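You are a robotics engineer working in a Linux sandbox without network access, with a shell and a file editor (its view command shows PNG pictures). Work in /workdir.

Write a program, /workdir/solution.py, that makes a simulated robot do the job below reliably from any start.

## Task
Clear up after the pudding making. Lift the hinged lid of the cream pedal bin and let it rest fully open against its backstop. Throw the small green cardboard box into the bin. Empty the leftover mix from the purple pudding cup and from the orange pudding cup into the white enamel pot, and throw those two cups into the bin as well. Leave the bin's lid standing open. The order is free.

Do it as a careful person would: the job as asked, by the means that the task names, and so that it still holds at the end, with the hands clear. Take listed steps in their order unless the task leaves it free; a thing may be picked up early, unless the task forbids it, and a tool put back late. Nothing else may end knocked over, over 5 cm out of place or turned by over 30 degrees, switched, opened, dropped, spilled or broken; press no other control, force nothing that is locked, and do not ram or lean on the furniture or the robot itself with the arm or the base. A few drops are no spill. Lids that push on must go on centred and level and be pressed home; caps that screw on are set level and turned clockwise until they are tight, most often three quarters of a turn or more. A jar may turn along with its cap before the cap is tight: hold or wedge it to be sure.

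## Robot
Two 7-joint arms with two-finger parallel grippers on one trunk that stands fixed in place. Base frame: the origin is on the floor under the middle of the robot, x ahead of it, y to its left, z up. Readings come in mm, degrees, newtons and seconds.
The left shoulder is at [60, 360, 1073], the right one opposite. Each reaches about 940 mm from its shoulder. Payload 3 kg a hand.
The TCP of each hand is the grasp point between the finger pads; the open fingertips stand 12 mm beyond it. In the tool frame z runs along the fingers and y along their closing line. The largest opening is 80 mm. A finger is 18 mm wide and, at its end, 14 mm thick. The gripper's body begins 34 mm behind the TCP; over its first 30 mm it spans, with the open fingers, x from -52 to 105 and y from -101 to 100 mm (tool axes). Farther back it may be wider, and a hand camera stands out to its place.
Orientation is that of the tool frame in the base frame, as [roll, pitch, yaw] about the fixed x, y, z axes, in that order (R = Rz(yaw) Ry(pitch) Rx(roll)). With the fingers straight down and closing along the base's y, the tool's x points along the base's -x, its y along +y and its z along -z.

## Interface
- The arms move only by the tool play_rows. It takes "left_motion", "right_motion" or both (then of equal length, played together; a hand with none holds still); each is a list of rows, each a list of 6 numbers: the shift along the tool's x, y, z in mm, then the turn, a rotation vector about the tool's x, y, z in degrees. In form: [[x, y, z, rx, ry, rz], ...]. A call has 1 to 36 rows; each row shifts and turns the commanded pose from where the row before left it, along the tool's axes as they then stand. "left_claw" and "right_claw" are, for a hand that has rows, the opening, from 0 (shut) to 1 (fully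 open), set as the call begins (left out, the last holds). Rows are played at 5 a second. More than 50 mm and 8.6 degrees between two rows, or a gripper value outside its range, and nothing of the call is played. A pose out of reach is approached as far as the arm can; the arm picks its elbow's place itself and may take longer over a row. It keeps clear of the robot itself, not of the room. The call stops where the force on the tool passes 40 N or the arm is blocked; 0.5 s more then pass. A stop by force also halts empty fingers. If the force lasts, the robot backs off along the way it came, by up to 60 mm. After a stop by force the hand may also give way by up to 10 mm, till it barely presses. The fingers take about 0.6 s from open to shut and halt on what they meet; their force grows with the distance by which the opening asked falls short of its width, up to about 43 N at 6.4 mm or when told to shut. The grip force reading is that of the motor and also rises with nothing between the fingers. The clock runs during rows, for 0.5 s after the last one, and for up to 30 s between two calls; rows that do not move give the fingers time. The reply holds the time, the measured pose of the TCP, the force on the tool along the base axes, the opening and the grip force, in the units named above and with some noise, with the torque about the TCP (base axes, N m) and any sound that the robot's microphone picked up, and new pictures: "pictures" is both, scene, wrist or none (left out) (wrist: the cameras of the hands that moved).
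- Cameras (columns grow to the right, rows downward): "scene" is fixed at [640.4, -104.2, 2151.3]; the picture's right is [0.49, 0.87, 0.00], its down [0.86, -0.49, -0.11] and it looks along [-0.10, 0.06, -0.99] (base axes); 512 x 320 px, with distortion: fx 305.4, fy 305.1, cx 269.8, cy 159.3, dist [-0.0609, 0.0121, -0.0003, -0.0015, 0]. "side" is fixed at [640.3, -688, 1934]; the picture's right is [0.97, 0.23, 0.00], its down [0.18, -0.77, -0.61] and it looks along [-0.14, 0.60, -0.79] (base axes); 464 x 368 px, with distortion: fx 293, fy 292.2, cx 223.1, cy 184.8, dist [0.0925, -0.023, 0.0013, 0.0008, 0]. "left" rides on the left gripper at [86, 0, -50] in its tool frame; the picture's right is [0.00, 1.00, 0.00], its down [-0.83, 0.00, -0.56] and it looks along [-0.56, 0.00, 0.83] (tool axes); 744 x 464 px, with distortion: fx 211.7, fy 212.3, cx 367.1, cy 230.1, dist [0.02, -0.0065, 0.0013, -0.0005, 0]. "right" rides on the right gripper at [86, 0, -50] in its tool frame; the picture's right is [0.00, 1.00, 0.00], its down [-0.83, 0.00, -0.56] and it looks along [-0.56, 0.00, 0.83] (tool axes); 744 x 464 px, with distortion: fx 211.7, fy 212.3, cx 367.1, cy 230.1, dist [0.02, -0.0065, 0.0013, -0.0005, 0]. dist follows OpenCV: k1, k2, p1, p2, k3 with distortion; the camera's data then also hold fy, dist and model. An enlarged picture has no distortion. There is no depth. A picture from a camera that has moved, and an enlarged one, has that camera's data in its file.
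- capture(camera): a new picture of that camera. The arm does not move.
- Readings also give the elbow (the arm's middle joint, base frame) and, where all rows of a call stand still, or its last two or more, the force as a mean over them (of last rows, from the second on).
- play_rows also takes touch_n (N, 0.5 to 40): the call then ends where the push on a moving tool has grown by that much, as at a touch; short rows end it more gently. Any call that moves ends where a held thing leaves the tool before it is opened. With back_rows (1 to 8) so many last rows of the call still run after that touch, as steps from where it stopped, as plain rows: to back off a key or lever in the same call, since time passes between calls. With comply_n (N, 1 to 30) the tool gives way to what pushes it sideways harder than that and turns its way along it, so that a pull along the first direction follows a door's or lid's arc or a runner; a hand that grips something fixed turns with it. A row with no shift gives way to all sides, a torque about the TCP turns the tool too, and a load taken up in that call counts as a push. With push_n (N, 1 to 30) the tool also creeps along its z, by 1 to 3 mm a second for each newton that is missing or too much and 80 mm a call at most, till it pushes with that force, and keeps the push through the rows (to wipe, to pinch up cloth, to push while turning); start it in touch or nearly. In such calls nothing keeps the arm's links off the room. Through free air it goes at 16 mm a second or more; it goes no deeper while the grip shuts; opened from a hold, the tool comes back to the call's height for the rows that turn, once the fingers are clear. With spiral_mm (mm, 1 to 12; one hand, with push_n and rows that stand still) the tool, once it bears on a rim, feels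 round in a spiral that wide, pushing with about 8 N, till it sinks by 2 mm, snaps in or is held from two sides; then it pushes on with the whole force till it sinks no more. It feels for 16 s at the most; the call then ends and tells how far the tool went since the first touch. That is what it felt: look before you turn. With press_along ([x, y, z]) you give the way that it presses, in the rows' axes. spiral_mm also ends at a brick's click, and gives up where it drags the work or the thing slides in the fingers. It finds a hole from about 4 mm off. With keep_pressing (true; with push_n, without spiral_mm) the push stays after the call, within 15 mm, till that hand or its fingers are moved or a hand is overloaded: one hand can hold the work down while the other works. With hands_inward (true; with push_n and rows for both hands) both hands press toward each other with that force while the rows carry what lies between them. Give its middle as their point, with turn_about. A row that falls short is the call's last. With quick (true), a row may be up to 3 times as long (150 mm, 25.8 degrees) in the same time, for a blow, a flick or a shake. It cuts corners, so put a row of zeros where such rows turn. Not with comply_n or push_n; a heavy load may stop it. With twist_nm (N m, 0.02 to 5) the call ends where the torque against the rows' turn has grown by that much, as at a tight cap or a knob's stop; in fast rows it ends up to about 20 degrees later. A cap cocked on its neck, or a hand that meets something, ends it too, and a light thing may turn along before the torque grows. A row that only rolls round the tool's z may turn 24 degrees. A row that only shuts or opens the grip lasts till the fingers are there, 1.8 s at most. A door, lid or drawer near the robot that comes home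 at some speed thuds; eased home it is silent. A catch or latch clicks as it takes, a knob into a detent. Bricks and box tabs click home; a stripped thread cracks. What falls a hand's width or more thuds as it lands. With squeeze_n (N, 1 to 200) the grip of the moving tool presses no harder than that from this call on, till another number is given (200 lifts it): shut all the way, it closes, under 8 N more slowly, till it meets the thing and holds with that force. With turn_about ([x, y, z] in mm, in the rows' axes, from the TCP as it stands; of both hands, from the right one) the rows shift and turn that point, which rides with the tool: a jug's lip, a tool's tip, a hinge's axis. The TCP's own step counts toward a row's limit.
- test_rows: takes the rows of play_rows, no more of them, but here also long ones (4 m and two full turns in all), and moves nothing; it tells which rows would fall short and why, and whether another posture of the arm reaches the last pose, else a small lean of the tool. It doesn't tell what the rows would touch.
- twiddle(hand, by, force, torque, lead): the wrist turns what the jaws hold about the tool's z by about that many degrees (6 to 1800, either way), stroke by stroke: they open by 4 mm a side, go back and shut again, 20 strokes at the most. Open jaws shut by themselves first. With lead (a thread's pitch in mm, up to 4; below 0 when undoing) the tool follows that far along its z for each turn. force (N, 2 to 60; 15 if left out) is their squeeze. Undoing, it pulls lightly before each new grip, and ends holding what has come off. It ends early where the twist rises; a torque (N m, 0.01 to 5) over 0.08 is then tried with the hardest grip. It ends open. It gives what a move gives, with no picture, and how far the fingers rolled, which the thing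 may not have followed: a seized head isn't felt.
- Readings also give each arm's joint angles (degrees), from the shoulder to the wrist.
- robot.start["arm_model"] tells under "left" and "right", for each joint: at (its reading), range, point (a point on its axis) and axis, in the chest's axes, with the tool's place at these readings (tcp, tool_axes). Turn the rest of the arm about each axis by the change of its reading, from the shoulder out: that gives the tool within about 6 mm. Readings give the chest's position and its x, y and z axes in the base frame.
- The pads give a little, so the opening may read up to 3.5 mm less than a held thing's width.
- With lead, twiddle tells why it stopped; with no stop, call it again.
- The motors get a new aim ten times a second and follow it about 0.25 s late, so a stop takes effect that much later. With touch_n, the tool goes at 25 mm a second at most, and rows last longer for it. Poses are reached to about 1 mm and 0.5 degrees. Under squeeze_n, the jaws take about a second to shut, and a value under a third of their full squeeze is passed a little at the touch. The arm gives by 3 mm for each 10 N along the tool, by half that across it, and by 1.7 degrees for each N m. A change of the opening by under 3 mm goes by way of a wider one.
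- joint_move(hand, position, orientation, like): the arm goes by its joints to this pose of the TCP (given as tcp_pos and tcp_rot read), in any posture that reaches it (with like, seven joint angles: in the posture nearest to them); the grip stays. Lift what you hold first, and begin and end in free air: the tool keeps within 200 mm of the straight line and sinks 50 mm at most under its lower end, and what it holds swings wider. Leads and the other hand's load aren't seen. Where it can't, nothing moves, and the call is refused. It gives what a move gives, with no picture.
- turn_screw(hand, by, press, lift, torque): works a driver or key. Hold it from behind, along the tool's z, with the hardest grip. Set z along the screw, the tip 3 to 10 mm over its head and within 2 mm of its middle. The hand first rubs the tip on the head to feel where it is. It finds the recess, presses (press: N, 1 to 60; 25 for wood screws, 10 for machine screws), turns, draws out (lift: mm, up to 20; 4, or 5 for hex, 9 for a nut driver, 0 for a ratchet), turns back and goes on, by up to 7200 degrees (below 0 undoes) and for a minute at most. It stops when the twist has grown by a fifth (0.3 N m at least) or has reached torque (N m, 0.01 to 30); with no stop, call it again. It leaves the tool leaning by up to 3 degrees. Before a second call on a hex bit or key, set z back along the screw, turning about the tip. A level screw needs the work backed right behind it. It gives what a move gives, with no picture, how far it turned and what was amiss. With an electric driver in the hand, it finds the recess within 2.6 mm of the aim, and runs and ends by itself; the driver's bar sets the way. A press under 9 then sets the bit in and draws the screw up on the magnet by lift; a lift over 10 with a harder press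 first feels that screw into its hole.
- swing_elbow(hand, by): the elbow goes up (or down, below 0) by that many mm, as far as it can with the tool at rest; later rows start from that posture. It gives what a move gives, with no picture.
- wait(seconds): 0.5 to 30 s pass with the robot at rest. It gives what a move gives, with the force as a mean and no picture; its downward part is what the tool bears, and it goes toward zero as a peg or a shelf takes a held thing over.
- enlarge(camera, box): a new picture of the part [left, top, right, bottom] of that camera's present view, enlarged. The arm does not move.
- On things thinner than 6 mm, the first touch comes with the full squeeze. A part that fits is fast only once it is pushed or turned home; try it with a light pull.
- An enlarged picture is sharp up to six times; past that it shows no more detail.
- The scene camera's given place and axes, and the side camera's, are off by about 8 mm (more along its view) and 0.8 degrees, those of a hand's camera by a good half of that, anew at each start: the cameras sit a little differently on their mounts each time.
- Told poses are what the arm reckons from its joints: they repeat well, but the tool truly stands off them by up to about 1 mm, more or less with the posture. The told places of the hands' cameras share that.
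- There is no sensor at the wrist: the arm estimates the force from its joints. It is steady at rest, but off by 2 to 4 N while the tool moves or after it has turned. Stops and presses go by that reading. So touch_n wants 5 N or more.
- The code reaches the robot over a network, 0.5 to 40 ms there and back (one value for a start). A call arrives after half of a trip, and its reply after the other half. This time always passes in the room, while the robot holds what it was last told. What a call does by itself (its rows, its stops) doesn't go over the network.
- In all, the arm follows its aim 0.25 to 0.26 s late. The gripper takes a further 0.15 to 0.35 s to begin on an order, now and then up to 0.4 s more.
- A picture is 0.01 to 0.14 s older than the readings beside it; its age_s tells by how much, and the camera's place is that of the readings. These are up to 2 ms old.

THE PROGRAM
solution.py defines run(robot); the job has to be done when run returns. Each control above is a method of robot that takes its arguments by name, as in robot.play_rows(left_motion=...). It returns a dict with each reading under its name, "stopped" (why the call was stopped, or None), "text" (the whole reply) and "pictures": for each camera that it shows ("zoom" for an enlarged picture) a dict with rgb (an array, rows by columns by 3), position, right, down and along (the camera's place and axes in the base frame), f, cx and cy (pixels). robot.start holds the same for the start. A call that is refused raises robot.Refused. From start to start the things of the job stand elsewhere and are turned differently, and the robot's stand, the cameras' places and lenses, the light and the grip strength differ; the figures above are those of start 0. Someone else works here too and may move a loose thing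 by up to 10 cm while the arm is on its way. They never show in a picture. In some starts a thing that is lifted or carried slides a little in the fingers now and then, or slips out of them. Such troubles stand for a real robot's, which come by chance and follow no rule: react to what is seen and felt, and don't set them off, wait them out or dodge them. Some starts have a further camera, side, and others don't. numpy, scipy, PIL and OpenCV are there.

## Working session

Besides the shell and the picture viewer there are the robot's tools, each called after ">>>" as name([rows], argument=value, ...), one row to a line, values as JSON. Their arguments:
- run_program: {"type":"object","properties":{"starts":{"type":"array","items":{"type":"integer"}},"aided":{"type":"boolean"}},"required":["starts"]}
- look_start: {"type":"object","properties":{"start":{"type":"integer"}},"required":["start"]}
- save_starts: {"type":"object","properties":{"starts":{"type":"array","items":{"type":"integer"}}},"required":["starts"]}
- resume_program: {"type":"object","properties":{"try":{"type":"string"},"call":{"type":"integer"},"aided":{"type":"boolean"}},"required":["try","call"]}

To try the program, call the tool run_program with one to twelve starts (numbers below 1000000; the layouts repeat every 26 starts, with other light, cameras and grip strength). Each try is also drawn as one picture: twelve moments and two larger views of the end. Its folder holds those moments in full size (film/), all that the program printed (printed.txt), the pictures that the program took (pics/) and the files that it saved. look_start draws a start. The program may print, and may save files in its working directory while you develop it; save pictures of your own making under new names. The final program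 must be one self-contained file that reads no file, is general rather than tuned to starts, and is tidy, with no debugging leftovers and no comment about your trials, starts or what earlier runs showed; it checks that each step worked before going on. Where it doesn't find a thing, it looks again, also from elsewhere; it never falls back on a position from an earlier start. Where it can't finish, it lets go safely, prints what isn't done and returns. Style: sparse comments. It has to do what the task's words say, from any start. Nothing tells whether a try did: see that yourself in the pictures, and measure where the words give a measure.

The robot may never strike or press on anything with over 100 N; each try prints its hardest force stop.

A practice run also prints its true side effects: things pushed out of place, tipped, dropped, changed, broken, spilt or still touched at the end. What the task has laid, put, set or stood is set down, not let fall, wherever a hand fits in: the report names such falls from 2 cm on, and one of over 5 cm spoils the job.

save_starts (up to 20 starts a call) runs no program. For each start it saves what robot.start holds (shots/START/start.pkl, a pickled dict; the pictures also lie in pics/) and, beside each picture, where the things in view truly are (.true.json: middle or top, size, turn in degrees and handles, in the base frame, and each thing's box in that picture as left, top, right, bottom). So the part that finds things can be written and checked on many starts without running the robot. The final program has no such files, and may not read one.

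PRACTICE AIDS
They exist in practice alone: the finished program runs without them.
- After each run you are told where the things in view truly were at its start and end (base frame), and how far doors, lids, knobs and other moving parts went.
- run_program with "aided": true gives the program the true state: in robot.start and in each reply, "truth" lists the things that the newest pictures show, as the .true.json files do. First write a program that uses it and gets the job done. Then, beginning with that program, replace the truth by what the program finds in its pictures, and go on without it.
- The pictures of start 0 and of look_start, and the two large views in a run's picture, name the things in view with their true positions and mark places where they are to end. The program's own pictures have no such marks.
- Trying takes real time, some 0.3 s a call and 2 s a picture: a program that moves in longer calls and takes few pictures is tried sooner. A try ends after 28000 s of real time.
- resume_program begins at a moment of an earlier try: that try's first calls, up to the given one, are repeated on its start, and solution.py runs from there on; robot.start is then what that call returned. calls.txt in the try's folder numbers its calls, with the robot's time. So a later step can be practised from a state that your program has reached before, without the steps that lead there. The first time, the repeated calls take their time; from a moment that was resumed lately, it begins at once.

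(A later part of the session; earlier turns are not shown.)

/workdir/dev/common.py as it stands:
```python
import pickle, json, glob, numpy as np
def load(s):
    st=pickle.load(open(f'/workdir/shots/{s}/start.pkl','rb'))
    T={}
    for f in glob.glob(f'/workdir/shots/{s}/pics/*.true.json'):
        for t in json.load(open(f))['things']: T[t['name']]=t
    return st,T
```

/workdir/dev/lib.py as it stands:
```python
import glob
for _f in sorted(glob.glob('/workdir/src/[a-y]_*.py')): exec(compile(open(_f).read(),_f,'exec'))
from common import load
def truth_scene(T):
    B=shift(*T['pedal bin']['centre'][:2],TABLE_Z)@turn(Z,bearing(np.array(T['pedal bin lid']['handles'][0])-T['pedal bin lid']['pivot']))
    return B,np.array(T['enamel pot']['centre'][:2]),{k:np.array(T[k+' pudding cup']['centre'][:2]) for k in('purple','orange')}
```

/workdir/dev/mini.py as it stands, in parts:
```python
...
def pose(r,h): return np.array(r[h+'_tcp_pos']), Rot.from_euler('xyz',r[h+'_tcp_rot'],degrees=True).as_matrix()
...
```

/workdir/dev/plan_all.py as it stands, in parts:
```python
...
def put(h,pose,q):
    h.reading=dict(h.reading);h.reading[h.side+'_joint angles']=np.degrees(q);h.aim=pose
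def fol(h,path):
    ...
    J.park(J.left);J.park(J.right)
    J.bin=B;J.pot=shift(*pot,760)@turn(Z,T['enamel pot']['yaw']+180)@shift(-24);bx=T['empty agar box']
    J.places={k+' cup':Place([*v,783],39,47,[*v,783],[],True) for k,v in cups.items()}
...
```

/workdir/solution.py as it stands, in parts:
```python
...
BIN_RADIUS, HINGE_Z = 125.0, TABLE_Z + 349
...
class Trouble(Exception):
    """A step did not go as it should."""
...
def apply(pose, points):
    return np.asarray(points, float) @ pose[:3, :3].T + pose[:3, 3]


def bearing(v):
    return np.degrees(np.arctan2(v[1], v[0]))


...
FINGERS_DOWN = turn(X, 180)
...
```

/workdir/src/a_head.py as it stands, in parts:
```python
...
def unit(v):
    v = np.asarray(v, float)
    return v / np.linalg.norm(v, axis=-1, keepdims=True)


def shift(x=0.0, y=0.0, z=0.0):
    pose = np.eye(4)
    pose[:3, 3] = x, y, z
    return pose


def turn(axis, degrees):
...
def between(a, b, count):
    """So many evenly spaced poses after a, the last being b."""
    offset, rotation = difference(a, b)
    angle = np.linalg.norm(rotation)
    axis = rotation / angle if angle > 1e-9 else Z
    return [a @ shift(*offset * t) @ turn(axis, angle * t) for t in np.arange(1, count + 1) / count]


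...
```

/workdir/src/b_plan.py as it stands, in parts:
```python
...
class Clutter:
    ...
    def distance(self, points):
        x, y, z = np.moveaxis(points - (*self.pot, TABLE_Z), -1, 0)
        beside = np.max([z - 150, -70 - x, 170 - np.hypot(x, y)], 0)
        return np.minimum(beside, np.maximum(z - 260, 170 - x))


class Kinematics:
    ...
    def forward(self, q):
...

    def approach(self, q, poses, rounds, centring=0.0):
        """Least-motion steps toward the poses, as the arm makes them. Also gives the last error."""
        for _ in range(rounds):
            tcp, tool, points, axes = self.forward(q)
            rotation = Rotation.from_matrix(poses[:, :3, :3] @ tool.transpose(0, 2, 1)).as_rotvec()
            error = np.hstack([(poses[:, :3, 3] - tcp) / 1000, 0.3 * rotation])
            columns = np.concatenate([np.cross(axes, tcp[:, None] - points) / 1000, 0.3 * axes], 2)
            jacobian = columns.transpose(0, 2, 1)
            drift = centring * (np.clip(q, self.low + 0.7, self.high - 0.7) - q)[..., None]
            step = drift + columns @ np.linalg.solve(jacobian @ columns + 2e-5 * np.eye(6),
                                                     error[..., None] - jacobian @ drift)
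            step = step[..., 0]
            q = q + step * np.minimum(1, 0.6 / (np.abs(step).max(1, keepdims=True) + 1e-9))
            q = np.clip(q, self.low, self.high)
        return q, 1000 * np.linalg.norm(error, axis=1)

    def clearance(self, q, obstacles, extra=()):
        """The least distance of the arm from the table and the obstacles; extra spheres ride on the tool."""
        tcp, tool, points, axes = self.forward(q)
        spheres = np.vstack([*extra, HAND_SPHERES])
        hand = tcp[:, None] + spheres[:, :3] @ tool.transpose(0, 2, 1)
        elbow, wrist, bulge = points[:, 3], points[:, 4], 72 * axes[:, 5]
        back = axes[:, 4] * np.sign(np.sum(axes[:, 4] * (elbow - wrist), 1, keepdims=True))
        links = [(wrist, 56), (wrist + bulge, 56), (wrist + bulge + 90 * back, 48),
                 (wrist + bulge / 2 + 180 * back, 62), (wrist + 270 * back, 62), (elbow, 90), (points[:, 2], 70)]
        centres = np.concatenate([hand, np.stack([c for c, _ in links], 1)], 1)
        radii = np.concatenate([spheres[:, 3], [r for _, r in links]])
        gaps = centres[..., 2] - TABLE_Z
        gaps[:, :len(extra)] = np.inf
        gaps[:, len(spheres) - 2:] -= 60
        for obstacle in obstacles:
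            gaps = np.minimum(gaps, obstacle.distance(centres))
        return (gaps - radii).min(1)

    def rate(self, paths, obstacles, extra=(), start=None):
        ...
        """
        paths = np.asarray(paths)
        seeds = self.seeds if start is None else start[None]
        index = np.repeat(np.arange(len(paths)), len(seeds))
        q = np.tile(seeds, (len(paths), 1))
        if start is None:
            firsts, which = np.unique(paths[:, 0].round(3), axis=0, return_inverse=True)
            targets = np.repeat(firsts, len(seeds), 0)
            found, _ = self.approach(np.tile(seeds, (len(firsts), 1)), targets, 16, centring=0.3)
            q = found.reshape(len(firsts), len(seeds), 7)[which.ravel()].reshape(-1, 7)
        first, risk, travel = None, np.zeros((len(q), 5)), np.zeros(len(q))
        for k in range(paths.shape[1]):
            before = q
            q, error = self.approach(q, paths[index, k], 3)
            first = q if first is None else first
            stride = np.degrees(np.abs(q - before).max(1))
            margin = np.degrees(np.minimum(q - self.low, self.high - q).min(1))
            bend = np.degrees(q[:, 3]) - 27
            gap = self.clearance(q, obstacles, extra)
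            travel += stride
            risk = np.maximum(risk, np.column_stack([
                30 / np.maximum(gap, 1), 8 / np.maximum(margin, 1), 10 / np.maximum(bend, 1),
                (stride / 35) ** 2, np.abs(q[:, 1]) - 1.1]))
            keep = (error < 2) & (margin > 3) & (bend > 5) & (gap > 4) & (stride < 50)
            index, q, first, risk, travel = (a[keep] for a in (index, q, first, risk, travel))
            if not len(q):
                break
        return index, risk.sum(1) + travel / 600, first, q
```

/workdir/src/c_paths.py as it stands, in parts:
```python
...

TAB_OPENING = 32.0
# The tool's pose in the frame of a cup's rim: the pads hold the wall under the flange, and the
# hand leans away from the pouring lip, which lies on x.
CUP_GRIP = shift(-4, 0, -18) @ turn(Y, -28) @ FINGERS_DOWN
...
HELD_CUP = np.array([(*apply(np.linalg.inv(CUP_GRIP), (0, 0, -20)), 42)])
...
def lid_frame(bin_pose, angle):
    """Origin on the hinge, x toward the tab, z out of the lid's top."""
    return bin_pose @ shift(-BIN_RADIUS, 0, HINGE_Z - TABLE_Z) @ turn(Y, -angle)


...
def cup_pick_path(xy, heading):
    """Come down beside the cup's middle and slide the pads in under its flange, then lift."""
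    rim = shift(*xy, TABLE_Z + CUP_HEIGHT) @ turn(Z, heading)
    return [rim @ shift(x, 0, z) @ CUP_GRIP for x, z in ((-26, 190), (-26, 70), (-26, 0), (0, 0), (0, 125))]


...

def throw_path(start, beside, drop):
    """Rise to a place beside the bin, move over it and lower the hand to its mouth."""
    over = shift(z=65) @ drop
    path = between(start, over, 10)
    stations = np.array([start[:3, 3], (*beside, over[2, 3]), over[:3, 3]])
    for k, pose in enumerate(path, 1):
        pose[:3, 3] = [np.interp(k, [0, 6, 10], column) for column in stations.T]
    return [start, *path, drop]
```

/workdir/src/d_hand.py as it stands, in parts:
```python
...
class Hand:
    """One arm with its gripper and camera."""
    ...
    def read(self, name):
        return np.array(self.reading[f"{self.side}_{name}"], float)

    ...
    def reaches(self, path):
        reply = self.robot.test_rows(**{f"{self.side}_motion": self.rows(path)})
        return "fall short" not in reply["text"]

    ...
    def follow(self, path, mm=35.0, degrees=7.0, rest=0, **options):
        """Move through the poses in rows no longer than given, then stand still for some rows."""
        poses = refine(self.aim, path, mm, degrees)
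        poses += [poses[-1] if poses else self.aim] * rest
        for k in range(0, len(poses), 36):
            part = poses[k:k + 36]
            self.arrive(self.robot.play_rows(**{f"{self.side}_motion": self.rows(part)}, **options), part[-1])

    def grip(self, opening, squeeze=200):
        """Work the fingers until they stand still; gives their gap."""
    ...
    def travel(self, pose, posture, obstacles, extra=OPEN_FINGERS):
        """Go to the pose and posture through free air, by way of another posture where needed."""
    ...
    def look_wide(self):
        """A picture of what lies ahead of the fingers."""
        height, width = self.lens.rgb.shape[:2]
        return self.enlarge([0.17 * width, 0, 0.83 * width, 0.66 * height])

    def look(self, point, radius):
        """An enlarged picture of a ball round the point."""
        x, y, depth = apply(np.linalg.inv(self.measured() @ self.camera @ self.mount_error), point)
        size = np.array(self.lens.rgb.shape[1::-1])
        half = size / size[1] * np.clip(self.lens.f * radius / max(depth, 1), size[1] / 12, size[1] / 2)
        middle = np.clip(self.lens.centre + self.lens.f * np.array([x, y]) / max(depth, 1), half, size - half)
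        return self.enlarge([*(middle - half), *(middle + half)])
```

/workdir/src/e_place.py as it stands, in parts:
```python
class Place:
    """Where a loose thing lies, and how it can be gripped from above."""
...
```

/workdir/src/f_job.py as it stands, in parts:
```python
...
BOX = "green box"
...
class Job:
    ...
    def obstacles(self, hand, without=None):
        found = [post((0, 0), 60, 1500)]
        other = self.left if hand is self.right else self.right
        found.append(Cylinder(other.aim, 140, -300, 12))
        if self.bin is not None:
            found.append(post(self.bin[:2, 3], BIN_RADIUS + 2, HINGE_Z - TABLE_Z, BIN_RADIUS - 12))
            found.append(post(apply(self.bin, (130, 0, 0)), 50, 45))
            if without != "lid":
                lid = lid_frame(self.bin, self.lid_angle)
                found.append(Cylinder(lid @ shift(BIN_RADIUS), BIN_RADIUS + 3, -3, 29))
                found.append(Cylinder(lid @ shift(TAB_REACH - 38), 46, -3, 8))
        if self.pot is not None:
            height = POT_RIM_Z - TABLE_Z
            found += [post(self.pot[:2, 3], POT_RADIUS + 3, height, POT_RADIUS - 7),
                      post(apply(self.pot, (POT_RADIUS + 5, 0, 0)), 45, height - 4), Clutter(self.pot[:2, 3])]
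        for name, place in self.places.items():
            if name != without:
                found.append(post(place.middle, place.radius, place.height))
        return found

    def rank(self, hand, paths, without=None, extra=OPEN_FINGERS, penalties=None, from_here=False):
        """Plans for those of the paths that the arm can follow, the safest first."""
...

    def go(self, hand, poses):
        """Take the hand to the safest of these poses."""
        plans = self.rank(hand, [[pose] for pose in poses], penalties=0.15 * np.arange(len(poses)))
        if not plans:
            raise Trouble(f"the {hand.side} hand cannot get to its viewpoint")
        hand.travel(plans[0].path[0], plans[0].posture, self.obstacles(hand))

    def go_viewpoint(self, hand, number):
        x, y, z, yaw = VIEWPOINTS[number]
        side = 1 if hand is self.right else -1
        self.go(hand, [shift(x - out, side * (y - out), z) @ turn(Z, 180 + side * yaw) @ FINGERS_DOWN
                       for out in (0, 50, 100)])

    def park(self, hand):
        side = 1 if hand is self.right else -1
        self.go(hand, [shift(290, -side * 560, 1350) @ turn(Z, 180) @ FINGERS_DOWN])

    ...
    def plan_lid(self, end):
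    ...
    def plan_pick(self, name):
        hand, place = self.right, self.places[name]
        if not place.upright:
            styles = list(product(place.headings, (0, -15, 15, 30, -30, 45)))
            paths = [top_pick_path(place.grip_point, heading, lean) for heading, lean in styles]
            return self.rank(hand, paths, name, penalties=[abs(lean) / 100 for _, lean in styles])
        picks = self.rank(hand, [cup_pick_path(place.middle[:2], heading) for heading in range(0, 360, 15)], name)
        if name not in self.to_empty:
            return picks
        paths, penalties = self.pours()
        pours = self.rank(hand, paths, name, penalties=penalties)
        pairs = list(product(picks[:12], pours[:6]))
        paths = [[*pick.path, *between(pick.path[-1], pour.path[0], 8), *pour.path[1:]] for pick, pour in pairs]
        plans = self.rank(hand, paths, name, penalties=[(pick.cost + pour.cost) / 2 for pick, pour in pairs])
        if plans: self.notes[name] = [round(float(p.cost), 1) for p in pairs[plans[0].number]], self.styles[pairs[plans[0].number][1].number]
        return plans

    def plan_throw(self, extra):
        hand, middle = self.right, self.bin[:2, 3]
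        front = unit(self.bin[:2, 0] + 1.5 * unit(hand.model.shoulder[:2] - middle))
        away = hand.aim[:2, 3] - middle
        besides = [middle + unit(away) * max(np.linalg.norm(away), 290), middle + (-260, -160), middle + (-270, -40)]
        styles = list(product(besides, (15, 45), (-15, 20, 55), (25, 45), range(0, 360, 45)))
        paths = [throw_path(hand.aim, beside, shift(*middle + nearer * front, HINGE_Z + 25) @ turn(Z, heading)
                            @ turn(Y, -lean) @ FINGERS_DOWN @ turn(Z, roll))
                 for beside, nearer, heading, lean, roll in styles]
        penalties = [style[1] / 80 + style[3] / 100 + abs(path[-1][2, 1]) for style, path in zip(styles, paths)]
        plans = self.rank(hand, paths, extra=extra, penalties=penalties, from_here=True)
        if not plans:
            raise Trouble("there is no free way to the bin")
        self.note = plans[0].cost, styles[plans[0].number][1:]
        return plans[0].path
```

```bash
cd /workdir/dev; cat > dbg.py <<'E'
from lib import *
class Fake:
    def __init__(s,st):s.start=st
def put(h,pose,q):
    h.reading=dict(h.reading);h.reading[h.side+'_joint angles']=np.degrees(q);h.aim=pose
Hand.swing=put
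def setup(s):
    st,T=load(s);B,pot,cups=truth_scene(T);J=Job(Fake(st));J.park(J.left)
    J.bin=B;J.pot=shift(*pot,760)@turn(Z,T['enamel pot']['yaw']+180)@shift(-24);bx=T['empty agar box'];J.lid_angle=94
    J.places={k+' cup':Place([*v,783],39,47,[*v,783],[],True) for k,v in cups.items()}
    J.places[BOX]=Place(bx['centre'],32,75,[*bx['centre'][:2],826],[bx['yaw']+k for k in(0,180,90,270)])
    return J
def trace(J,path,q,without=None,extra=OPEN_FINGERS,h=None,show=True):
    h=h or J.right;q=q[None];O=J.obstacles(h,without)
    for p in path:
        q,e=h.model.approach(q,p[None],4)
        g=[h.model.clearance(q,[o],extra)[0] for o in O]
        if show:print(p[:3,3].round(),np.degrees(q[0]).round(),e.round(),'gap',round(min(g)),np.argmin(g))
    put(h,path[-1],q[0])
E
cat > p.py <<'E'
from dbg import *
np.set_printoptions(suppress=True)
J=setup(5);del J.places[BOX];p=J.plan_pick('purple cup')[0];trace(J,p.path[:12],p.posture,'purple cup',show=0);trace(J,p.path[12:],J.right.posture,'purple cup')
J=setup(10);h=J.right;m=J.bin[:2,3]
st=list(product([(0,0),(-40,0),(-30,30),(0,40)],range(-60,91,15),(0,20,35,50),range(0,360,45)))
P=[shift(*m+o,HINGE_Z+25)@turn(Z,a)@turn(Y,-l)@FINGERS_DOWN@turn(Z,r) for o,a,l,r in st]
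R=J.rank(h,[[shift(z=65)@p,p] for p in P],extra=HELD_CUP);print(len(R))
for r in R[:8]:print(round(r.cost,1),st[r.number],np.degrees(r.posture).round())
trace(J,R[0].path,R[0].posture,extra=HELD_CUP)
J=setup(4);del J.places[BOX]
R=J.rank(J.right,[cup_pick_path(J.places['orange cup'].middle[:2],a) for a in range(0,360,15)],'orange cup');print([(round(r.cost,1),r.number*15) for r in R])
E
python3 p.py
```

```text
[ 825. -254.  919.] [   7.   39.    1.   95.   -6.   18. -173.] [0.] gap 34 8
[ 829. -245.  915.] [   7.   41.    2.   88.   -0.   28. -166.] [0.] gap 26 8
[ 842. -234.  911.] [  10.   45.   -1.   80.    5.   36. -150.] [0.] gap 34 8
[ 863. -227.  908.] [  12.   50.   -5.   72.   11.   39. -130.] [0.] gap 31 8
[ 879. -228.  904.] [  12.   53.   -5.   69.   17.   37. -117.] [0.] gap 31 8
[ 887. -233.  910.] [   8.   52.    0.   72.   26.   29. -115.] [0.] gap 29 8
[ 886. -238.  915.] [  -1.   51.   13.   76.   37.   22. -127.] [0.] gap 24 8
[ 883. -244.  928.] [ -14.   52.   28.   79.   48.   21. -143.] [0.] gap 19 8
[ 879. -251.  939.] [ -24.   56.   40.   80.   57.   23. -156.] [0.] gap 22 8
[ 877. -259.  952.] [ -33.   60.   51.   81.   66.   25. -168.] [0.] gap 23 8
[ 874. -266.  960.] [ -38.   65.   57.   81.   72.   29. -176.] [0.] gap 15 8
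426
1.3 ((0, 0), -15, 35, 0) [  42.   28.   10.   69.  -38.   72. -106.]
1.4 ((-40, 0), 15, 20, 135) [ 10.  27.  50.  77. -35.  71.   1.]
1.4 ((0, 0), -15, 50, 0) [ 43.  24.  11.  78. -56.  66. -94.]
1.4 ((0, 0), 15, 20, 135) [ 66.  30. -32.  68.   7.  68. -21.]
1.4 ((0, 0), 15, 20, 225) [ 78.  35. -51.  68.  20.  69.  63.]
1.4 ((0, 0), 0, 50, 0) [  27.   20.   25.   88.  -60.   52. -102.]
1.4 ((-40, 0), 0, 20, 135) [ 28.  25.  27.  73. -28.  74.  12.]
1.4 ((-40, 0), 60, 20, 180) [ 73.  22. -38.  80.  23.  64. -27.]
[ 616.  145. 1199.] [  42.   28.   10.   69.  -38.   72. -106.] [0.] gap 52 4
[ 616.  145. 1134.] [  42.   28.    9.   78.  -40.   64. -101.] [0.] gap 48 4
[(np.float64(2.7), np.int64(0)), (np.float64(3.4), np.int64(75)), (np.float64(6.0), np.int64(90)), (np.float64(6.4), np.int64(345))]
```

```bash
cd /workdir/src; python3 - <<'E'
p='c_paths.py';s=open(p).read()
s=s.replace('''def throw_path(start, beside, drop):''','''def skirt(path, bin_xy):
    """The path bent outward where it passes close to the bin."""
    offsets = [pose[:2, 3] - bin_xy for pose in path]
    return [shift(*unit(v) * max(BIN_BERTH - np.linalg.norm(v), 0)) @ pose for v, pose in zip(offsets, path)]


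def carry_path(start, end, bin_xy):
    return [*skirt(between(start, end, 8)[:-1], bin_xy), end]


def throw_path(start, beside, drop, bin_xy):''').replace("return [start, *path, drop]","return [start, *skirt(path[:6], bin_xy), *path[6:], drop]").replace("TAB_OPENING = 32.0\n","TAB_OPENING = 32.0\nBIN_BERTH = 300.0\n")
open(p,'w').write(s)
p='f_job.py';s=open(p).read()
s=s.replace("paths = [[*pick.path, *between(pick.path[-1], pour.path[0], 8), *pour.path[1:]] for pick, pour in pairs]","paths = [[*pick.path, *carry_path(pick.path[-1], pour.path[0], self.bin[:2, 3]), *pour.path[1:]]\n                 for pick, pour in pairs]")
s=s.replace('''        away = hand.aim[:2, 3] - middle
        besides = [middle + unit(away) * max(np.linalg.norm(away), 290), middle + (-260, -160), middle + (-270, -40)]
''','''        besides = middle + BIN_BERTH * unit([hand.aim[:2, 3] - middle, (-1, -0.7), (-1, -0.2)])
''').replace("@ FINGERS_DOWN @ turn(Z, roll))","@ FINGERS_DOWN @ turn(Z, roll), middle)")
open(p,'w').write(s)
p='b_plan.py';s=open(p).read()
s=s.replace("[z - 150, -70 - x, 170 - np.hypot(x, y)]","[z - 140, -45 - x, 180 - np.hypot(x, y)]").replace("z - 260, 170 - x","z - 260, 180 - x")
open(p,'w').write(s)
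E
cd ../dev;  python3 plan_all.py | sed 's/ lid[^|]*//; s/ t\([0-9.]*\) ([^)]*)/ t\1/g'
```

```text
0| gre 1.9 g295 t1.8 | pur 4.7 g195 ([1.3,2.7],(0,25,-40,45)) t1.6 | ora 4.7 g225 ([1.4,2.7],(0,25,-40,45)) t1.6 13 8s
1| gre 1.8 g217 t2.2 | ora 4.6 g315 ([1.5,2.7],(0,42,0,70)) t2.3 | pur 5.2 g255 ([1.6,2.7],(0,42,0,70)) !!! there is no free way to the bin 14 6s
2| gre 1.4 g228 t2.5 | pur 4.8 g240 ([1.3,2.8],(0,42,-40,70)) t2.2 | ora 5.2 g255 ([1.9,2.8],(0,42,-40,70)) t2.2 12 7s
3| gre 1.0 g207 t2.3 | ora 4.7 g300 ([1.4,2.8],(0,42,0,70)) t2.1 | pur 5.4 g195 ([1.5,3.0],(0,25,-40,70)) t2.2 12 6s
4| gre 1.8 g293 t2.5 | pur 5.5 g195 ([1.5,2.9],(0,42,-40,70)) t2.2 | ora 6.3 g0 ([2.7,2.9],(0,42,-40,70)) t2.2 14 5s
5| gre 1.0 g188 t1.8 | pur 4.9 g225 ([1.3,2.9],(0,42,0,45)) t2.5 | ora 5.1 g240 ([1.5,2.9],(0,42,0,45)) t2.5 12 6s
6| gre 1.3 g125 t2.5 | ora 4.9 g225 ([1.4,2.9],(0,42,-40,70)) t1.7 | pur 5.3 g255 ([1.6,2.7],(0,42,0,70)) t1.6 11 6s
7| gre 2.4 g131 !!! there is no free way to the bin 6 2s
8| gre 1.4 g164 t2.8 | pur 4.7 g210 ([1.3,2.8],(0,42,-40,70)) t2.9 | ora 5.4 g195 ([1.4,3.0],(0,25,-40,70)) t2.6 13 6s
9| gre 1.1 g271 t1.9 | pur 4.8 g210 ([1.4,2.8],(0,42,-40,70)) t2.2 | ora 4.8 g315 ([1.5,2.7],(0,42,0,70)) t2.4 12 7s
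10| gre 1.2 g287 !!! there is no free way to the bin 8 3s
11| gre 2.9 g270 !!! there is no free way to the bin 8 2s
12| gre 1.4 g238 t2.1 | pur 4.7 g255 ([1.4,2.8],(0,42,0,45)) t2.2 | ora 4.8 g225 ([1.4,2.8],(0,42,-40,70)) t2.2 12 6s
13| gre 1.7 g164 t2.7 | ora 4.7 g330 ([1.5,2.7],(0,42,0,70)) t2.4 | pur 4.8 g255 ([1.5,2.7],(0,42,0,70)) t2.4 14 6s
14| gre 1.4 g166 t2.1 | pur 4.8 g210 ([1.3,2.8],(0,42,-40,70)) t1.5 | ora 5.6 g255 ([1.8,2.6],(0,42,0,70)) t1.5 13 5s
15| gre 2.1 g134 t2.4 | pur 4.7 g210 ([1.3,2.7],(0,25,-40,45)) t1.7 | ora 5.6 g195 ([1.8,2.9],(0,25,-40,70)) t1.6 14 6s
16| gre 3.8 g270 t2.7 | ora 5.6 g255 ([1.8,3.0],(0,-42,-40,-45)) !!! there is no free way to the bin 10 4s
17| gre 1.1 g288 t1.7 | pur 4.8 g180 ([1.3,2.9],(0,42,-40,70)) t2.0 | ora 4.8 g285 ([1.5,2.8],(0,42,0,45)) t2.0 13 6s
18| gre 1.1 g287 t2.6 | ora 4.9 g270 ([1.4,3.2],(22,42,0,45)) t2.7 | pur 5.0 g240 ([1.4,3.2],(22,42,0,45)) t2.7 12 6s
19| gre 1.5 g206 t2.0 | pur 4.8 g210 ([1.3,2.9],(0,42,-40,70)) t1.6 | ora 4.9 g225 ([1.5,2.9],(0,42,-40,70)) t1.6 14 6s
20| gre 1.2 g142 t2.5 | ora 5.4 g285 ([1.6,2.7],(0,42,0,70)) t1.5 | pur 5.5 g255 ([1.7,2.7],(0,42,0,70)) t1.6 12 5s
21| gre 1.6 g186 t1.9 | pur 4.8 g270 ([1.5,2.7],(0,42,0,70)) t1.6 | ora 5.3 g315 ([2.1,2.7],(0,42,0,70)) t1.6 12 6s
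22| gre 1.1 g286 t3.2 | ora 4.7 g330 ([1.4,2.7],(0,42,0,70)) t1.9 | pur 4.7 g210 ([1.3,2.8],(0,42,-40,70)) t1.9 14 7s
23| gre 1.2 g149 t2.3 | pur 5.0 g165 ([1.5,2.9],(0,42,-40,70)) t1.7 | ora 5.5 g330 ([2.4,2.9],(0,42,-40,70)) t1.7 13 6s
24| gre 1.6 g271 !!! there is no free way to the bin 7 3s
25| gre 1.6 g347 t1.9 | pur 4.8 g195 ([1.3,2.9],(0,42,-40,70)) t1.8 | ora 5.0 g345 ([1.8,2.7],(0,42,0,70)) t1.7 14 6s
```

```bash
cd /workdir/dev; cat > p.py <<'E'
from dbg import *
np.set_printoptions(suppress=True)
for s,sty,b in((10,(-15,35,0),(-1,-.2)),(24,(20,35,0),(-1,-.7))):
    J=setup(s);h=J.right;m=J.bin[:2,3];J.go_viewpoint(h,0)
    p=J.plan_pick(BOX)[0];trace(J,p.path,p.posture,show=0);del J.places[BOX]
    a,l,r=sty
    trace(J,throw_path(h.aim,m+300*unit(b),shift(*m,HINGE_Z+25)@turn(Z,a)@turn(Y,-l)@FINGERS_DOWN@turn(Z,r),m),h.posture,extra=HELD_CUP)
E
python3 p.py
```

```text
[ 630. -144.  951.] [-35.  36.  63. 111. -38.  58. -62.] [0.] gap 65 4
[ 572. -152.  992.] [-51.  22.  77. 123. -31.  55. -68.] [0.] gap 53 4
[ 500. -132. 1034.] [-80.  20. 112. 133. -31.  57. -67.] [6.] gap 22 4
[ 428.  -89. 1075.] [-85.  27. 130. 136. -35.  66. -60.] [0.] gap 32 4
[ 371.  -28. 1116.] [-81.  26. 139. 131. -33.  72. -57.] [0.] gap 91 4
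[ 337.   34. 1158.] [-76.  18. 142. 122. -30.  78. -59.] [0.] gap 77 0
[ 322.   86. 1199.] [-72.  10. 143. 110. -28.  83. -65.] [0.] gap 35 0
[ 395.  101. 1199.] [-74.   1. 137. 103. -26.  77. -79.] [0.] gap 71 0
[ 469.  116. 1199.] [-79. -10. 132.  95. -21.  71. -93.] [0.] gap 48 2
[ 542.  130. 1199.] [ -88.  -22.  131.   85.  -13.   67. -108.] [0.] gap 56 2
[ 616.  145. 1199.] [-100.  -34.  134.   71.   -6.   65. -120.] [0.] gap 52 4
[ 616.  145. 1134.] [ -98.  -34.  134.   80.   -7.   56. -117.] [0.] gap 48 4
[555.  16. 951.] [-22.  28.  57. 123.   6.  26. -67.] [0.] gap 30 2
[482. -61. 992.] [-79.  11. 111. 140.  23.  31. -89.] [8.] gap 128 2
[ 453.  -42. 1034.] [-91.  17. 127. 142.   4.  34. -81.] [0.] gap 105 2
[ 429.  -23. 1075.] [-95.  21. 136. 140.  -7.  40. -78.] [0.] gap 97 2
[ 411.   -5. 1116.] [-95.  23. 142. 136. -14.  47. -79.] [0.] gap 114 2
[ 396.   12. 1158.] [-94.  24. 146. 132. -19.  53. -83.] [0.] gap 135 2
[ 384.   28. 1199.] [-92.  24. 149. 126. -23.  59. -89.] [0.] gap 124 0
[ 446.   71. 1199.] [ -89.   11.  142.  116.  -21.   54. -105.] [0.] gap 87 2
[ 507.  114. 1199.] [ -88.   -4.  135.  104.  -12.   50. -123.] [0.] gap 48 2
[ 569.  157. 1199.] [ -93.  -20.  134.   90.    1.   48. -143.] [0.] gap 56 2
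[ 630.  200. 1199.] [-105.  -34.  139.   71.    9.   49. -158.] [0.] gap 77 4
[ 630.  200. 1134.] [-104.  -35.  140.   80.   10.   40. -157.] [0.] gap 51 2
```

```bash
cd /workdir/src; python3 - <<'E'
p='b_plan.py';s=open(p).read()
a=s.index('    def approach');b=s.index('    def clearance')
s=s[:a]+'''    def approach(self, q, poses, rounds, stride=0.15, centring=0.0):
        """Least-motion steps toward the poses, as the arm makes them. Also gives the error left."""
        q, misses, busy = q.copy(), np.zeros(len(q)), np.arange(len(q))
        for _ in range(rounds):
            now = q[busy]
            tcp, tool, points, axes = self.forward(now)
            rotation = Rotation.from_matrix(poses[busy, :3, :3] @ tool.transpose(0, 2, 1)).as_rotvec()
            error = np.hstack([(poses[busy, :3, 3] - tcp) / 1000, 0.3 * rotation])
            columns = np.concatenate([np.cross(axes, tcp[:, None] - points) / 1000, 0.3 * axes], 2)
            jacobian = columns.transpose(0, 2, 1)
            drift = centring * (np.clip(now, self.low + 0.7, self.high - 0.7) - now)[..., None]
            step = (drift + columns @ np.linalg.solve(jacobian @ columns + 2e-5 * np.eye(6),
                                                      error[..., None] - jacobian @ drift))[..., 0]
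            step *= np.minimum(1, stride / (np.abs(step).max(1, keepdims=True) + 1e-9))
            q[busy] = np.clip(now + step, self.low, self.high)
            misses[busy] = 1000 * np.linalg.norm(error, axis=1)
            busy = busy[misses[busy] > 2]
            if not len(busy):
                break
        return q, misses

'''+s[b:]
s=s.replace("targets, 16, centring=0.3)","targets, 18, 0.6, 0.3)").replace("paths[index, k], 3)","paths[index, k], 9)").replace("(error < 2)","(error <= 2)")
open(p,'w').write(s)
E
sed -i 's/post((0, 0), 60, 1500)/post((-150, 0), 50, 1500)/' f_job.py; cd ../dev; sed -i 's/p\[None\],[34])/p[None],10)/' plan_all.py dbg.py; python3 plan_all.py | sed 's/ lid[^|]*//; s/ t\([0-9.]*\) ([^)]*)/ t\1/g; s/ (\[[^)]*))//g'
```

```text
0| gre 1.9 g295 t1.8 | pur 4.7 g195 t1.6 | ora 4.7 g210 t1.6 14 8s
1| gre 1.8 g217 t2.2 | ora 4.6 g315 t2.1 | pur 4.8 g195 t2.1 14 7s
2| gre 1.4 g228 t2.5 | ora 4.8 g330 t2.2 | pur 4.8 g240 t2.2 13 8s
3| gre 1.0 g207 t2.3 | ora 4.7 g300 t2.1 | pur 4.9 g210 t2.3 12 8s
4| gre 1.8 g293 t2.5 | pur 5.1 g195 t2.4 | ora 6.2 g0 t2.2 14 6s
5| gre 1.0 g188 t1.8 | pur 5.0 g240 t2.5 | ora 5.1 g240 t2.5 12 7s
6| gre 1.3 g125 t2.5 | pur 4.9 g195 t1.7 | ora 4.9 g225 t1.7 11 8s
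7| gre 2.4 g131 t3.2 | ora 5.4 g255 t3.8 | pur 5.5 g195 t4.6 13 7s
8| gre 1.4 g164 t2.8 | pur 4.7 g210 t2.9 | ora 4.9 g210 t3.7 13 7s
9| gre 1.1 g271 t1.9 | pur 4.8 g210 t2.2 | ora 4.8 g315 t2.1 12 7s
10| gre 1.2 g287 t3.3 | pur 4.7 g255 t3.0 | ora 5.5 g210 t2.9 14 8s
11| gre 2.9 g270 !!! there is no free way to the bin 8 3s
12| gre 1.4 g238 t2.5 | pur 4.7 g255 t2.1 | ora 4.8 g225 t2.1 12 8s
13| gre 1.7 g164 t2.6 | ora 4.7 g330 t2.2 | pur 4.7 g255 t2.2 15 7s
14| gre 1.4 g166 t2.1 | pur 4.8 g210 t1.5 | ora 5.2 g210 t1.6 13 8s
15| gre 2.1 g134 t2.4 | pur 4.7 g210 t1.7 | ora 5.6 g195 t1.6 14 8s
16| gre 3.8 g270 t2.7 | ora 5.5 g255 t3.6 | pur 5.9 g240 t2.6 14 7s
17| gre 1.1 g288 t1.7 | pur 4.8 g180 t2.0 | ora 4.8 g285 t2.0 13 8s
18| gre 1.1 g287 t2.5 | ora 4.9 g270 t2.7 | pur 5.0 g255 t2.7 12 7s
19| gre 1.5 g206 t1.9 | pur 4.8 g210 t1.6 | ora 4.9 g210 t1.6 14 8s
20| gre 1.2 g142 t2.5 | ora 5.2 g255 t1.5 | pur 5.2 g210 t1.5 12 8s
21| gre 1.6 g186 t1.9 | pur 4.7 g195 t2.0 | ora 5.2 g330 t2.0 13 7s
22| gre 1.1 g286 t2.5 | ora 4.7 g315 t1.9 | pur 4.7 g210 t1.9 14 8s
23| gre 1.2 g149 t2.3 | pur 4.9 g165 t1.7 | ora 5.5 g330 t1.7 13 7s
24| gre 1.6 g271 t3.6 | ora 4.7 g300 t2.1 | pur 5.5 g210 t2.1 13 8s
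25| gre 1.6 g347 t1.9 | pur 4.8 g195 t1.8 | ora 5.0 g345 t1.7 14 7s
```

```bash
cd /workdir/src; python3 - <<'E'
p='c_paths.py';s=open(p).read()
a=s.index('def skirt')
s=s[:a]+'''def skirt(start, path, bin_xy):
    """The path bent outward, by degrees, where it passes close to the bin."""
    bent, berth = [], np.linalg.norm(start[:2, 3] - bin_xy)
    for pose in path:
        away, berth = pose[:2, 3] - bin_xy, min(berth + 30, BIN_BERTH)
        bent.append(shift(*unit(away) * max(berth - np.linalg.norm(away), 0)) @ pose)
    return bent


def carry_path(start, end, bin_xy):
    return [*skirt(start, between(start, end, 8)[:-1], bin_xy), end]


def throw_path(start, beside, drop, bin_xy):
    """Rise to a place beside the bin, move over it and lower the hand to its mouth."""
    over = shift(z=65) @ drop
    path = between(start, over, 12)
    stations = np.array([start[:3, 3], (*beside, over[2, 3]), over[:3, 3]])
    for k, pose in enumerate(path, 1):
        pose[:3, 3] = [np.interp(k, [0, 8, 12], column) for column in stations.T]
    return [start, *skirt(start, path[:8], bin_xy), *path[8:], drop]


def camera_poses(camera, target, offset):
    """Tool poses that put the hand's camera at target + offset, with the target clear of the fingers."""
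    slope = np.degrees(np.arccos(unit(offset)[2]))
    sight = shift(*(target + offset)) @ turn(Z, bearing(offset)) @ turn(Y, slope) @ FINGERS_DOWN
    return [sight @ turn(Z, roll) @ turn(Y, pitch) @ shift(*-camera[:3, 3])
            for roll in range(0, 360, 45) for pitch in (12, 30)]
'''
open(p,'w').write(s)
p='f_job.py';s=open(p).read()
s=s.replace('''    def go(self, hand, poses):
        """Take the hand to the safest of these poses."""
        plans = self.rank(hand, [[pose] for pose in poses], penalties=0.15 * np.arange(len(poses)))''','''    def go(self, hand, poses, penalties=None):
        """Take the hand to the safest of these poses."""
        plans = self.rank(hand, [[pose] for pose in poses], penalties=penalties)''').replace("for out in (0, 50, 100)])","for out in (0, 50, 100)], (0, 0.3, 0.6))")
open(p,'w').write(s)
E
cat > ../dev/aided.py <<'E'

import pickle
class Spy:
    def __init__(s,robot):
        s._r=robot;s.start=robot.start;s.Refused=robot.Refused;s.T={t['name']:t for t in robot.start.get('truth',[])};s.log=[];s.tag='';s.clock=0
    def __getattr__(s,name):
        def call(**k):
            r=getattr(s._r,name)(**k)
            if r.get('pictures'):
                s.T.update({t['name']:t for t in r.get('truth',[])})
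                for c,p in r['pictures'].items(): s.log.append(dict(tag=s.tag,cam=k.get('camera',c),pic=p,truth=dict(s.T)))
            s.clock=r.get('clock',s.clock)
            ex=[l for l in r['text'].split('\n') if not l.startswith(('left_','right_','chest','clock','every row')) and 'joints allow' not in l and 'times; it' not in l and 'mean' not in l]
            if ex or r['stopped']:print('  !',s.clock,s.tag,name,r['stopped'],ex)
            return r
        return call
NAMES={BOX:'empty agar box','purple cup':'purple pudding cup','orange cup':'orange pudding cup'}
def run(robot):
    R=Spy(robot);J=Job(R)
    try: aided(R,J)
    except Trouble as e: print('TROUBLE',e)
    finally: pickle.dump(R.log,open('log.pkl','wb'))
    print('\n'*3000)
def aided(R,J):
    T=R.T
    def tbin():
        return shift(*T['pedal bin']['centre'][:2],760)@turn(Z,T['pedal bin']['yaw']-90)
    def tpot(): return shift(*T['enamel pot']['centre'][:2],760)@turn(Z,T['enamel pot']['yaw']+180)@shift(-24)
    def tplace(n):
        t=T[NAMES[n]]
        if t['tilt']>10: raise Trouble(f'{n} tilted {t}')
        if n==BOX:return Place(t['centre'],32,75,[*t['centre'][:2],826],[t['yaw']+k for k in(0,180,90,270)])
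        return Place(t['centre'],39,47,t['centre'],[],True)
    for h in (J.left,J.right):
        R.tag='wide start';h.look_wide()
        for k in (2,1,0):
            J.go_viewpoint(h,k);h.follow([],rest=1);R.tag=f'wide {k}';h.look_wide()
        J.park(h)
    J.bin=tbin();J.pot=tpot();J.places={n:tplace(n) for n in NAMES}
    h=J.left;tab=apply(lid_frame(J.bin,0),(262,0,3))
    J.go(h,camera_poses(h.camera,tab,70*J.bin[:3,0]+200*Z));R.tag='tab';h.look(tab,90);h.look_wide()
    J.bin=tbin()
    h,path,q=J.plan_lid(94.5);print('lid',J.note)
    h.grip(TAB_OPENING);h.travel(path[0],q,J.obstacles(h),());print(h.reaches(path[1:]))
    R.tag='lid';h.follow(path[1:2],mm=12);h.follow(path[2:-3],mm=14);h.follow(path[-3:-2],mm=5,rest=2);print('F',h.read('wrist_force'));h.follow(path[-2:],mm=15)
    R.tag='open';h.look(apply(lid_frame(J.bin,94),(250,0,0)),130);print(T['pedal bin lid']['now']);h.grip(80);J.lid_angle=94;J.park(h);R.tag='parked';h.look(apply(lid_frame(J.bin,45),(130,0,0)),260)
    h=J.right
    for attempt in range(7):
        if not J.to_throw: break
        J.go_viewpoint(h,0);R.tag='survey';h.look_wide();J.bin=tbin();J.pot=tpot()
        for n in J.to_throw: R.tag='zoom '+n;h.look(T[NAMES[n]]['centre'],90)
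        J.places={n:tplace(n) for n in J.to_throw}
        plans=[(p.cost,n,p) for n in J.to_throw for p in J.plan_pick(n)[:1]]
        c,n,p=min(plans,key=lambda p:p[0]);path=p.path;print(R.clock,'pick',n,round(c,1))
        def check(tag):
            R.tag=tag+' '+n;h.look(J.places[n].middle,90);d=np.array(T[NAMES[n]]['centre'])-J.places[n].middle
            if np.linalg.norm(d)>4: raise Trouble(f'moved at {tag} {d}')
        try:
            h.travel(path[0],p.posture,J.obstacles(h));print('  posture off',np.degrees(h.posture-p.posture).round(),h.reaches(path[1:]));check('high')
            h.follow(path[1:2]);check('ready');h.follow(path[2:3],mm=12);check('low');R.tag='grip';h.follow(path[3:4],mm=8)
            print('  gap',h.grip(0,20));R.tag='lift';h.follow(path[4:5],mm=18);R.tag='held '+n;h.look(h.aim[:3,3],70);print('  gap',h.gap,T[NAMES[n]]['tilt'])
            del J.places[n]
            if n in J.to_empty:
                R.tag='carry';h.follow(path[5:13],mm=22,degrees=5);R.tag='over pot';h.look_wide();d=tpot()[:2,3]-J.pot[:2,3];print('  pot moved',d.round(),'gap',h.gap,T[NAMES[n]]['tilt'])
                pour=[shift(*d)@x for x in path[12:]]
                R.tag='pour';h.follow(pour[:5],mm=15,degrees=5);h.follow(pour[5:],degrees=2.2,rest=6);R.tag='poured';h.look(h.aim[:3,3],70);print('  tilt',T[NAMES[n]]['tilt'],h.gap)
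                h.follow(pour[-2::-1]);R.tag='emptied '+n;h.look(h.aim[:3,3],70);J.to_empty.remove(n)
            path=J.plan_throw(HELD_CUP);print('  throw',round(J.note[0],1),J.note[1],h.reaches(path[1:]))
            R.tag='to bin';h.follow(path[1:-1],mm=30);R.tag='over bin';h.look([*J.bin[:2,3],1105],400);print('  bin moved',(tbin()-J.bin)[:2,3],h.gap)
            h.follow(path[-1:],mm=20);R.tag='release';h.grip(80);R.tag='in bin';h.look([*J.bin[:2,3],800],130);h.follow(path[-2:-7:-1]);J.to_throw.remove(n)
        except Trouble as e:
            print('  trouble',R.clock,e,h.aim[:3,3].round(),h.gap);h.grip(80);h.follow([shift(z=120)@h.aim]);R.tag='after trouble';h.look_wide();print('  ',T[NAMES[n]])
    J.park(h)
E
cd ..; cat src/[a-y]_*.py dev/aided.py > solution.py; cd dev; python3 plan_all.py 7 10 11 16 | sed 's/ lid[^|]*//; s/ t\([0-9.]*\) ([^)]*)/ t\1/g; s/ (\[[^)]*))//g'
```

```text
7| gre 2.4 g131 t2.9 | ora 5.4 g255 t3.5 | pur 5.5 g195 t3.9 13 7s
10| gre 1.2 g287 t3.2 | pur 4.7 g255 t3.0 | ora 5.5 g210 t3.0 14 8s
11| gre 2.9 g270 t3.8 | ora 5.1 g285 t3.2 | pur 5.1 g330 t3.2 15 7s
16| gre 3.8 g270 t2.6 | ora 5.5 g255 t3.2 | pur 5.9 g240 t2.6 14 7s
```

>>> run_program(starts=[1,4], aided=true)

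```text
start 1: the program ran to its end; ended at 206 s after 131 calls; force stops 0; side effects: none; picture: runs/009_start1/film.png
truly, at the start (base frame, mm): pedal bin lid middle [610.0, 212.0, 1123.0], turned to -0.0 degrees (shut 0.0, open 94.0); empty agar box middle [560.0, -186.0, 797.0], turned -143.0 degrees; pedal bin middle [611.0, 212.0, 932.0], turned -114.0 degrees; purple pudding cup middle [460.0, -351.0, 783.0], turned 155.0 degrees; enamel pot middle [756.0, -161.0, 806.0], turned -178.0 degrees; orange pudding cup middle [489.0, -52.0, 783.0], turned 48.0 degrees
truly, at the end (base frame, mm): pedal bin lid middle [746.0, 151.0, 1234.0], turned to 94.0 degrees (shut 0.0, open 94.0); empty agar box middle [570.0, 150.0, 812.0], turned -174.0 degrees; pedal bin middle [611.0, 212.0, 932.0], turned -114.0 degrees; purple pudding cup middle [599.0, 229.0, 807.0], turned -17.0 degrees; enamel pot middle [756.0, -161.0, 806.0], turned -178.0 degrees; orange pudding cup middle [650.0, 277.0, 807.0], turned 87.0 degrees
truly, parts that move: pedal bin lid turns from 0 (shut) to 94 (open) degrees: -0 at the start, -0 to 94 on the way, 94 at the end; pedal turns from 0 (shut) to 6 (open) degrees: -0 at the start, -0 to -0 on the way, -0 at the end; agar box flap turns from 0 (shut) to 150 (open) degrees: -0 at the start, -0 to 12.5 on the way, 0 at the end; gas knob turns from 0 (shut) to 170 (open) degrees: 0 at the start, 0 to 0 on the way, 0 at the end; cartridge cover turns from 0 (shut) to 120 (open) degrees: -0 at the start, -0 to -0 on the way, -0 at the end; cartridge lock slides from 0 (shut) to 10 (open) mm: 0 at the start, 0 to 0 on the way, 0 at the end; agar box flap turns from 0 (shut) to 150 (open) degrees: 12.5 at the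 start, 12.5 to 12.5 on the way, 12.5 at the end; agar box flap turns from 0 (shut) to 150 (open) degrees: -0 at the start, -0 to -0 on the way, -0 at the end

start 4: the program ran to its end; ended at 210 s after 134 calls; force stops 0; side effects: none; picture: runs/009_start4/film.png
truly, at the start (base frame, mm): pedal bin lid middle [679.0, 100.0, 1123.0], turned to -0.0 degrees (shut 0.0, open 94.0); empty agar box middle [669.0, -106.0, 797.0], turned -157.0 degrees; pedal bin middle [680.0, 100.0, 932.0], turned -90.0 degrees; purple pudding cup middle [426.0, -344.0, 783.0], turned 153.0 degrees; enamel pot middle [863.0, -263.0, 806.0], turned 101.0 degrees; orange pudding cup middle [479.0, 29.0, 783.0], turned -55.0 degrees
truly, at the end (base frame, mm): pedal bin lid middle [828.0, 100.0, 1234.0], turned to 94.0 degrees (shut 0.0, open 94.0); empty agar box middle [645.0, 87.0, 802.0], turned -70.0 degrees; pedal bin middle [680.0, 100.0, 932.0], turned -90.0 degrees; purple pudding cup middle [746.0, 53.0, 815.0], turned -6.0 degrees; enamel pot middle [863.0, -263.0, 806.0], turned 101.0 degrees; orange pudding cup middle [685.0, 26.0, 807.0], turned -76.0 degrees
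truly, parts that move: pedal bin lid turns from 0 (shut) to 94 (open) degrees: -0 at the start, -0 to 94 on the way, 94 at the end; pedal turns from 0 (shut) to 6 (open) degrees: -0 at the start, -0 to -0 on the way, -0 at the end; agar box flap turns from 0 (shut) to 150 (open) degrees: -0 at the start, -0 to -0 on the way, 0 at the end; gas knob turns from 0 (shut) to 170 (open) degrees: 0 at the start, 0 to 0 on the way, 0 at the end; agar box flap turns from 0 (shut) to 150 (open) degrees: -0 at the start, -0 to -0 on the way, -0 at the end; agar box flap turns from 0 (shut) to 150 (open) degrees: -0 at the start, -0 to -0 on the way, -0 at the end; agar box flap turns from 0 (shut) to 150 (open) degrees: -0 at the start, -0 to -0 on the way, -0 at the end; agar box flap turns from 0 (shut) to 150 (open) degrees: -0 at the start, -0 to -0 on the way, -0 at the end
```

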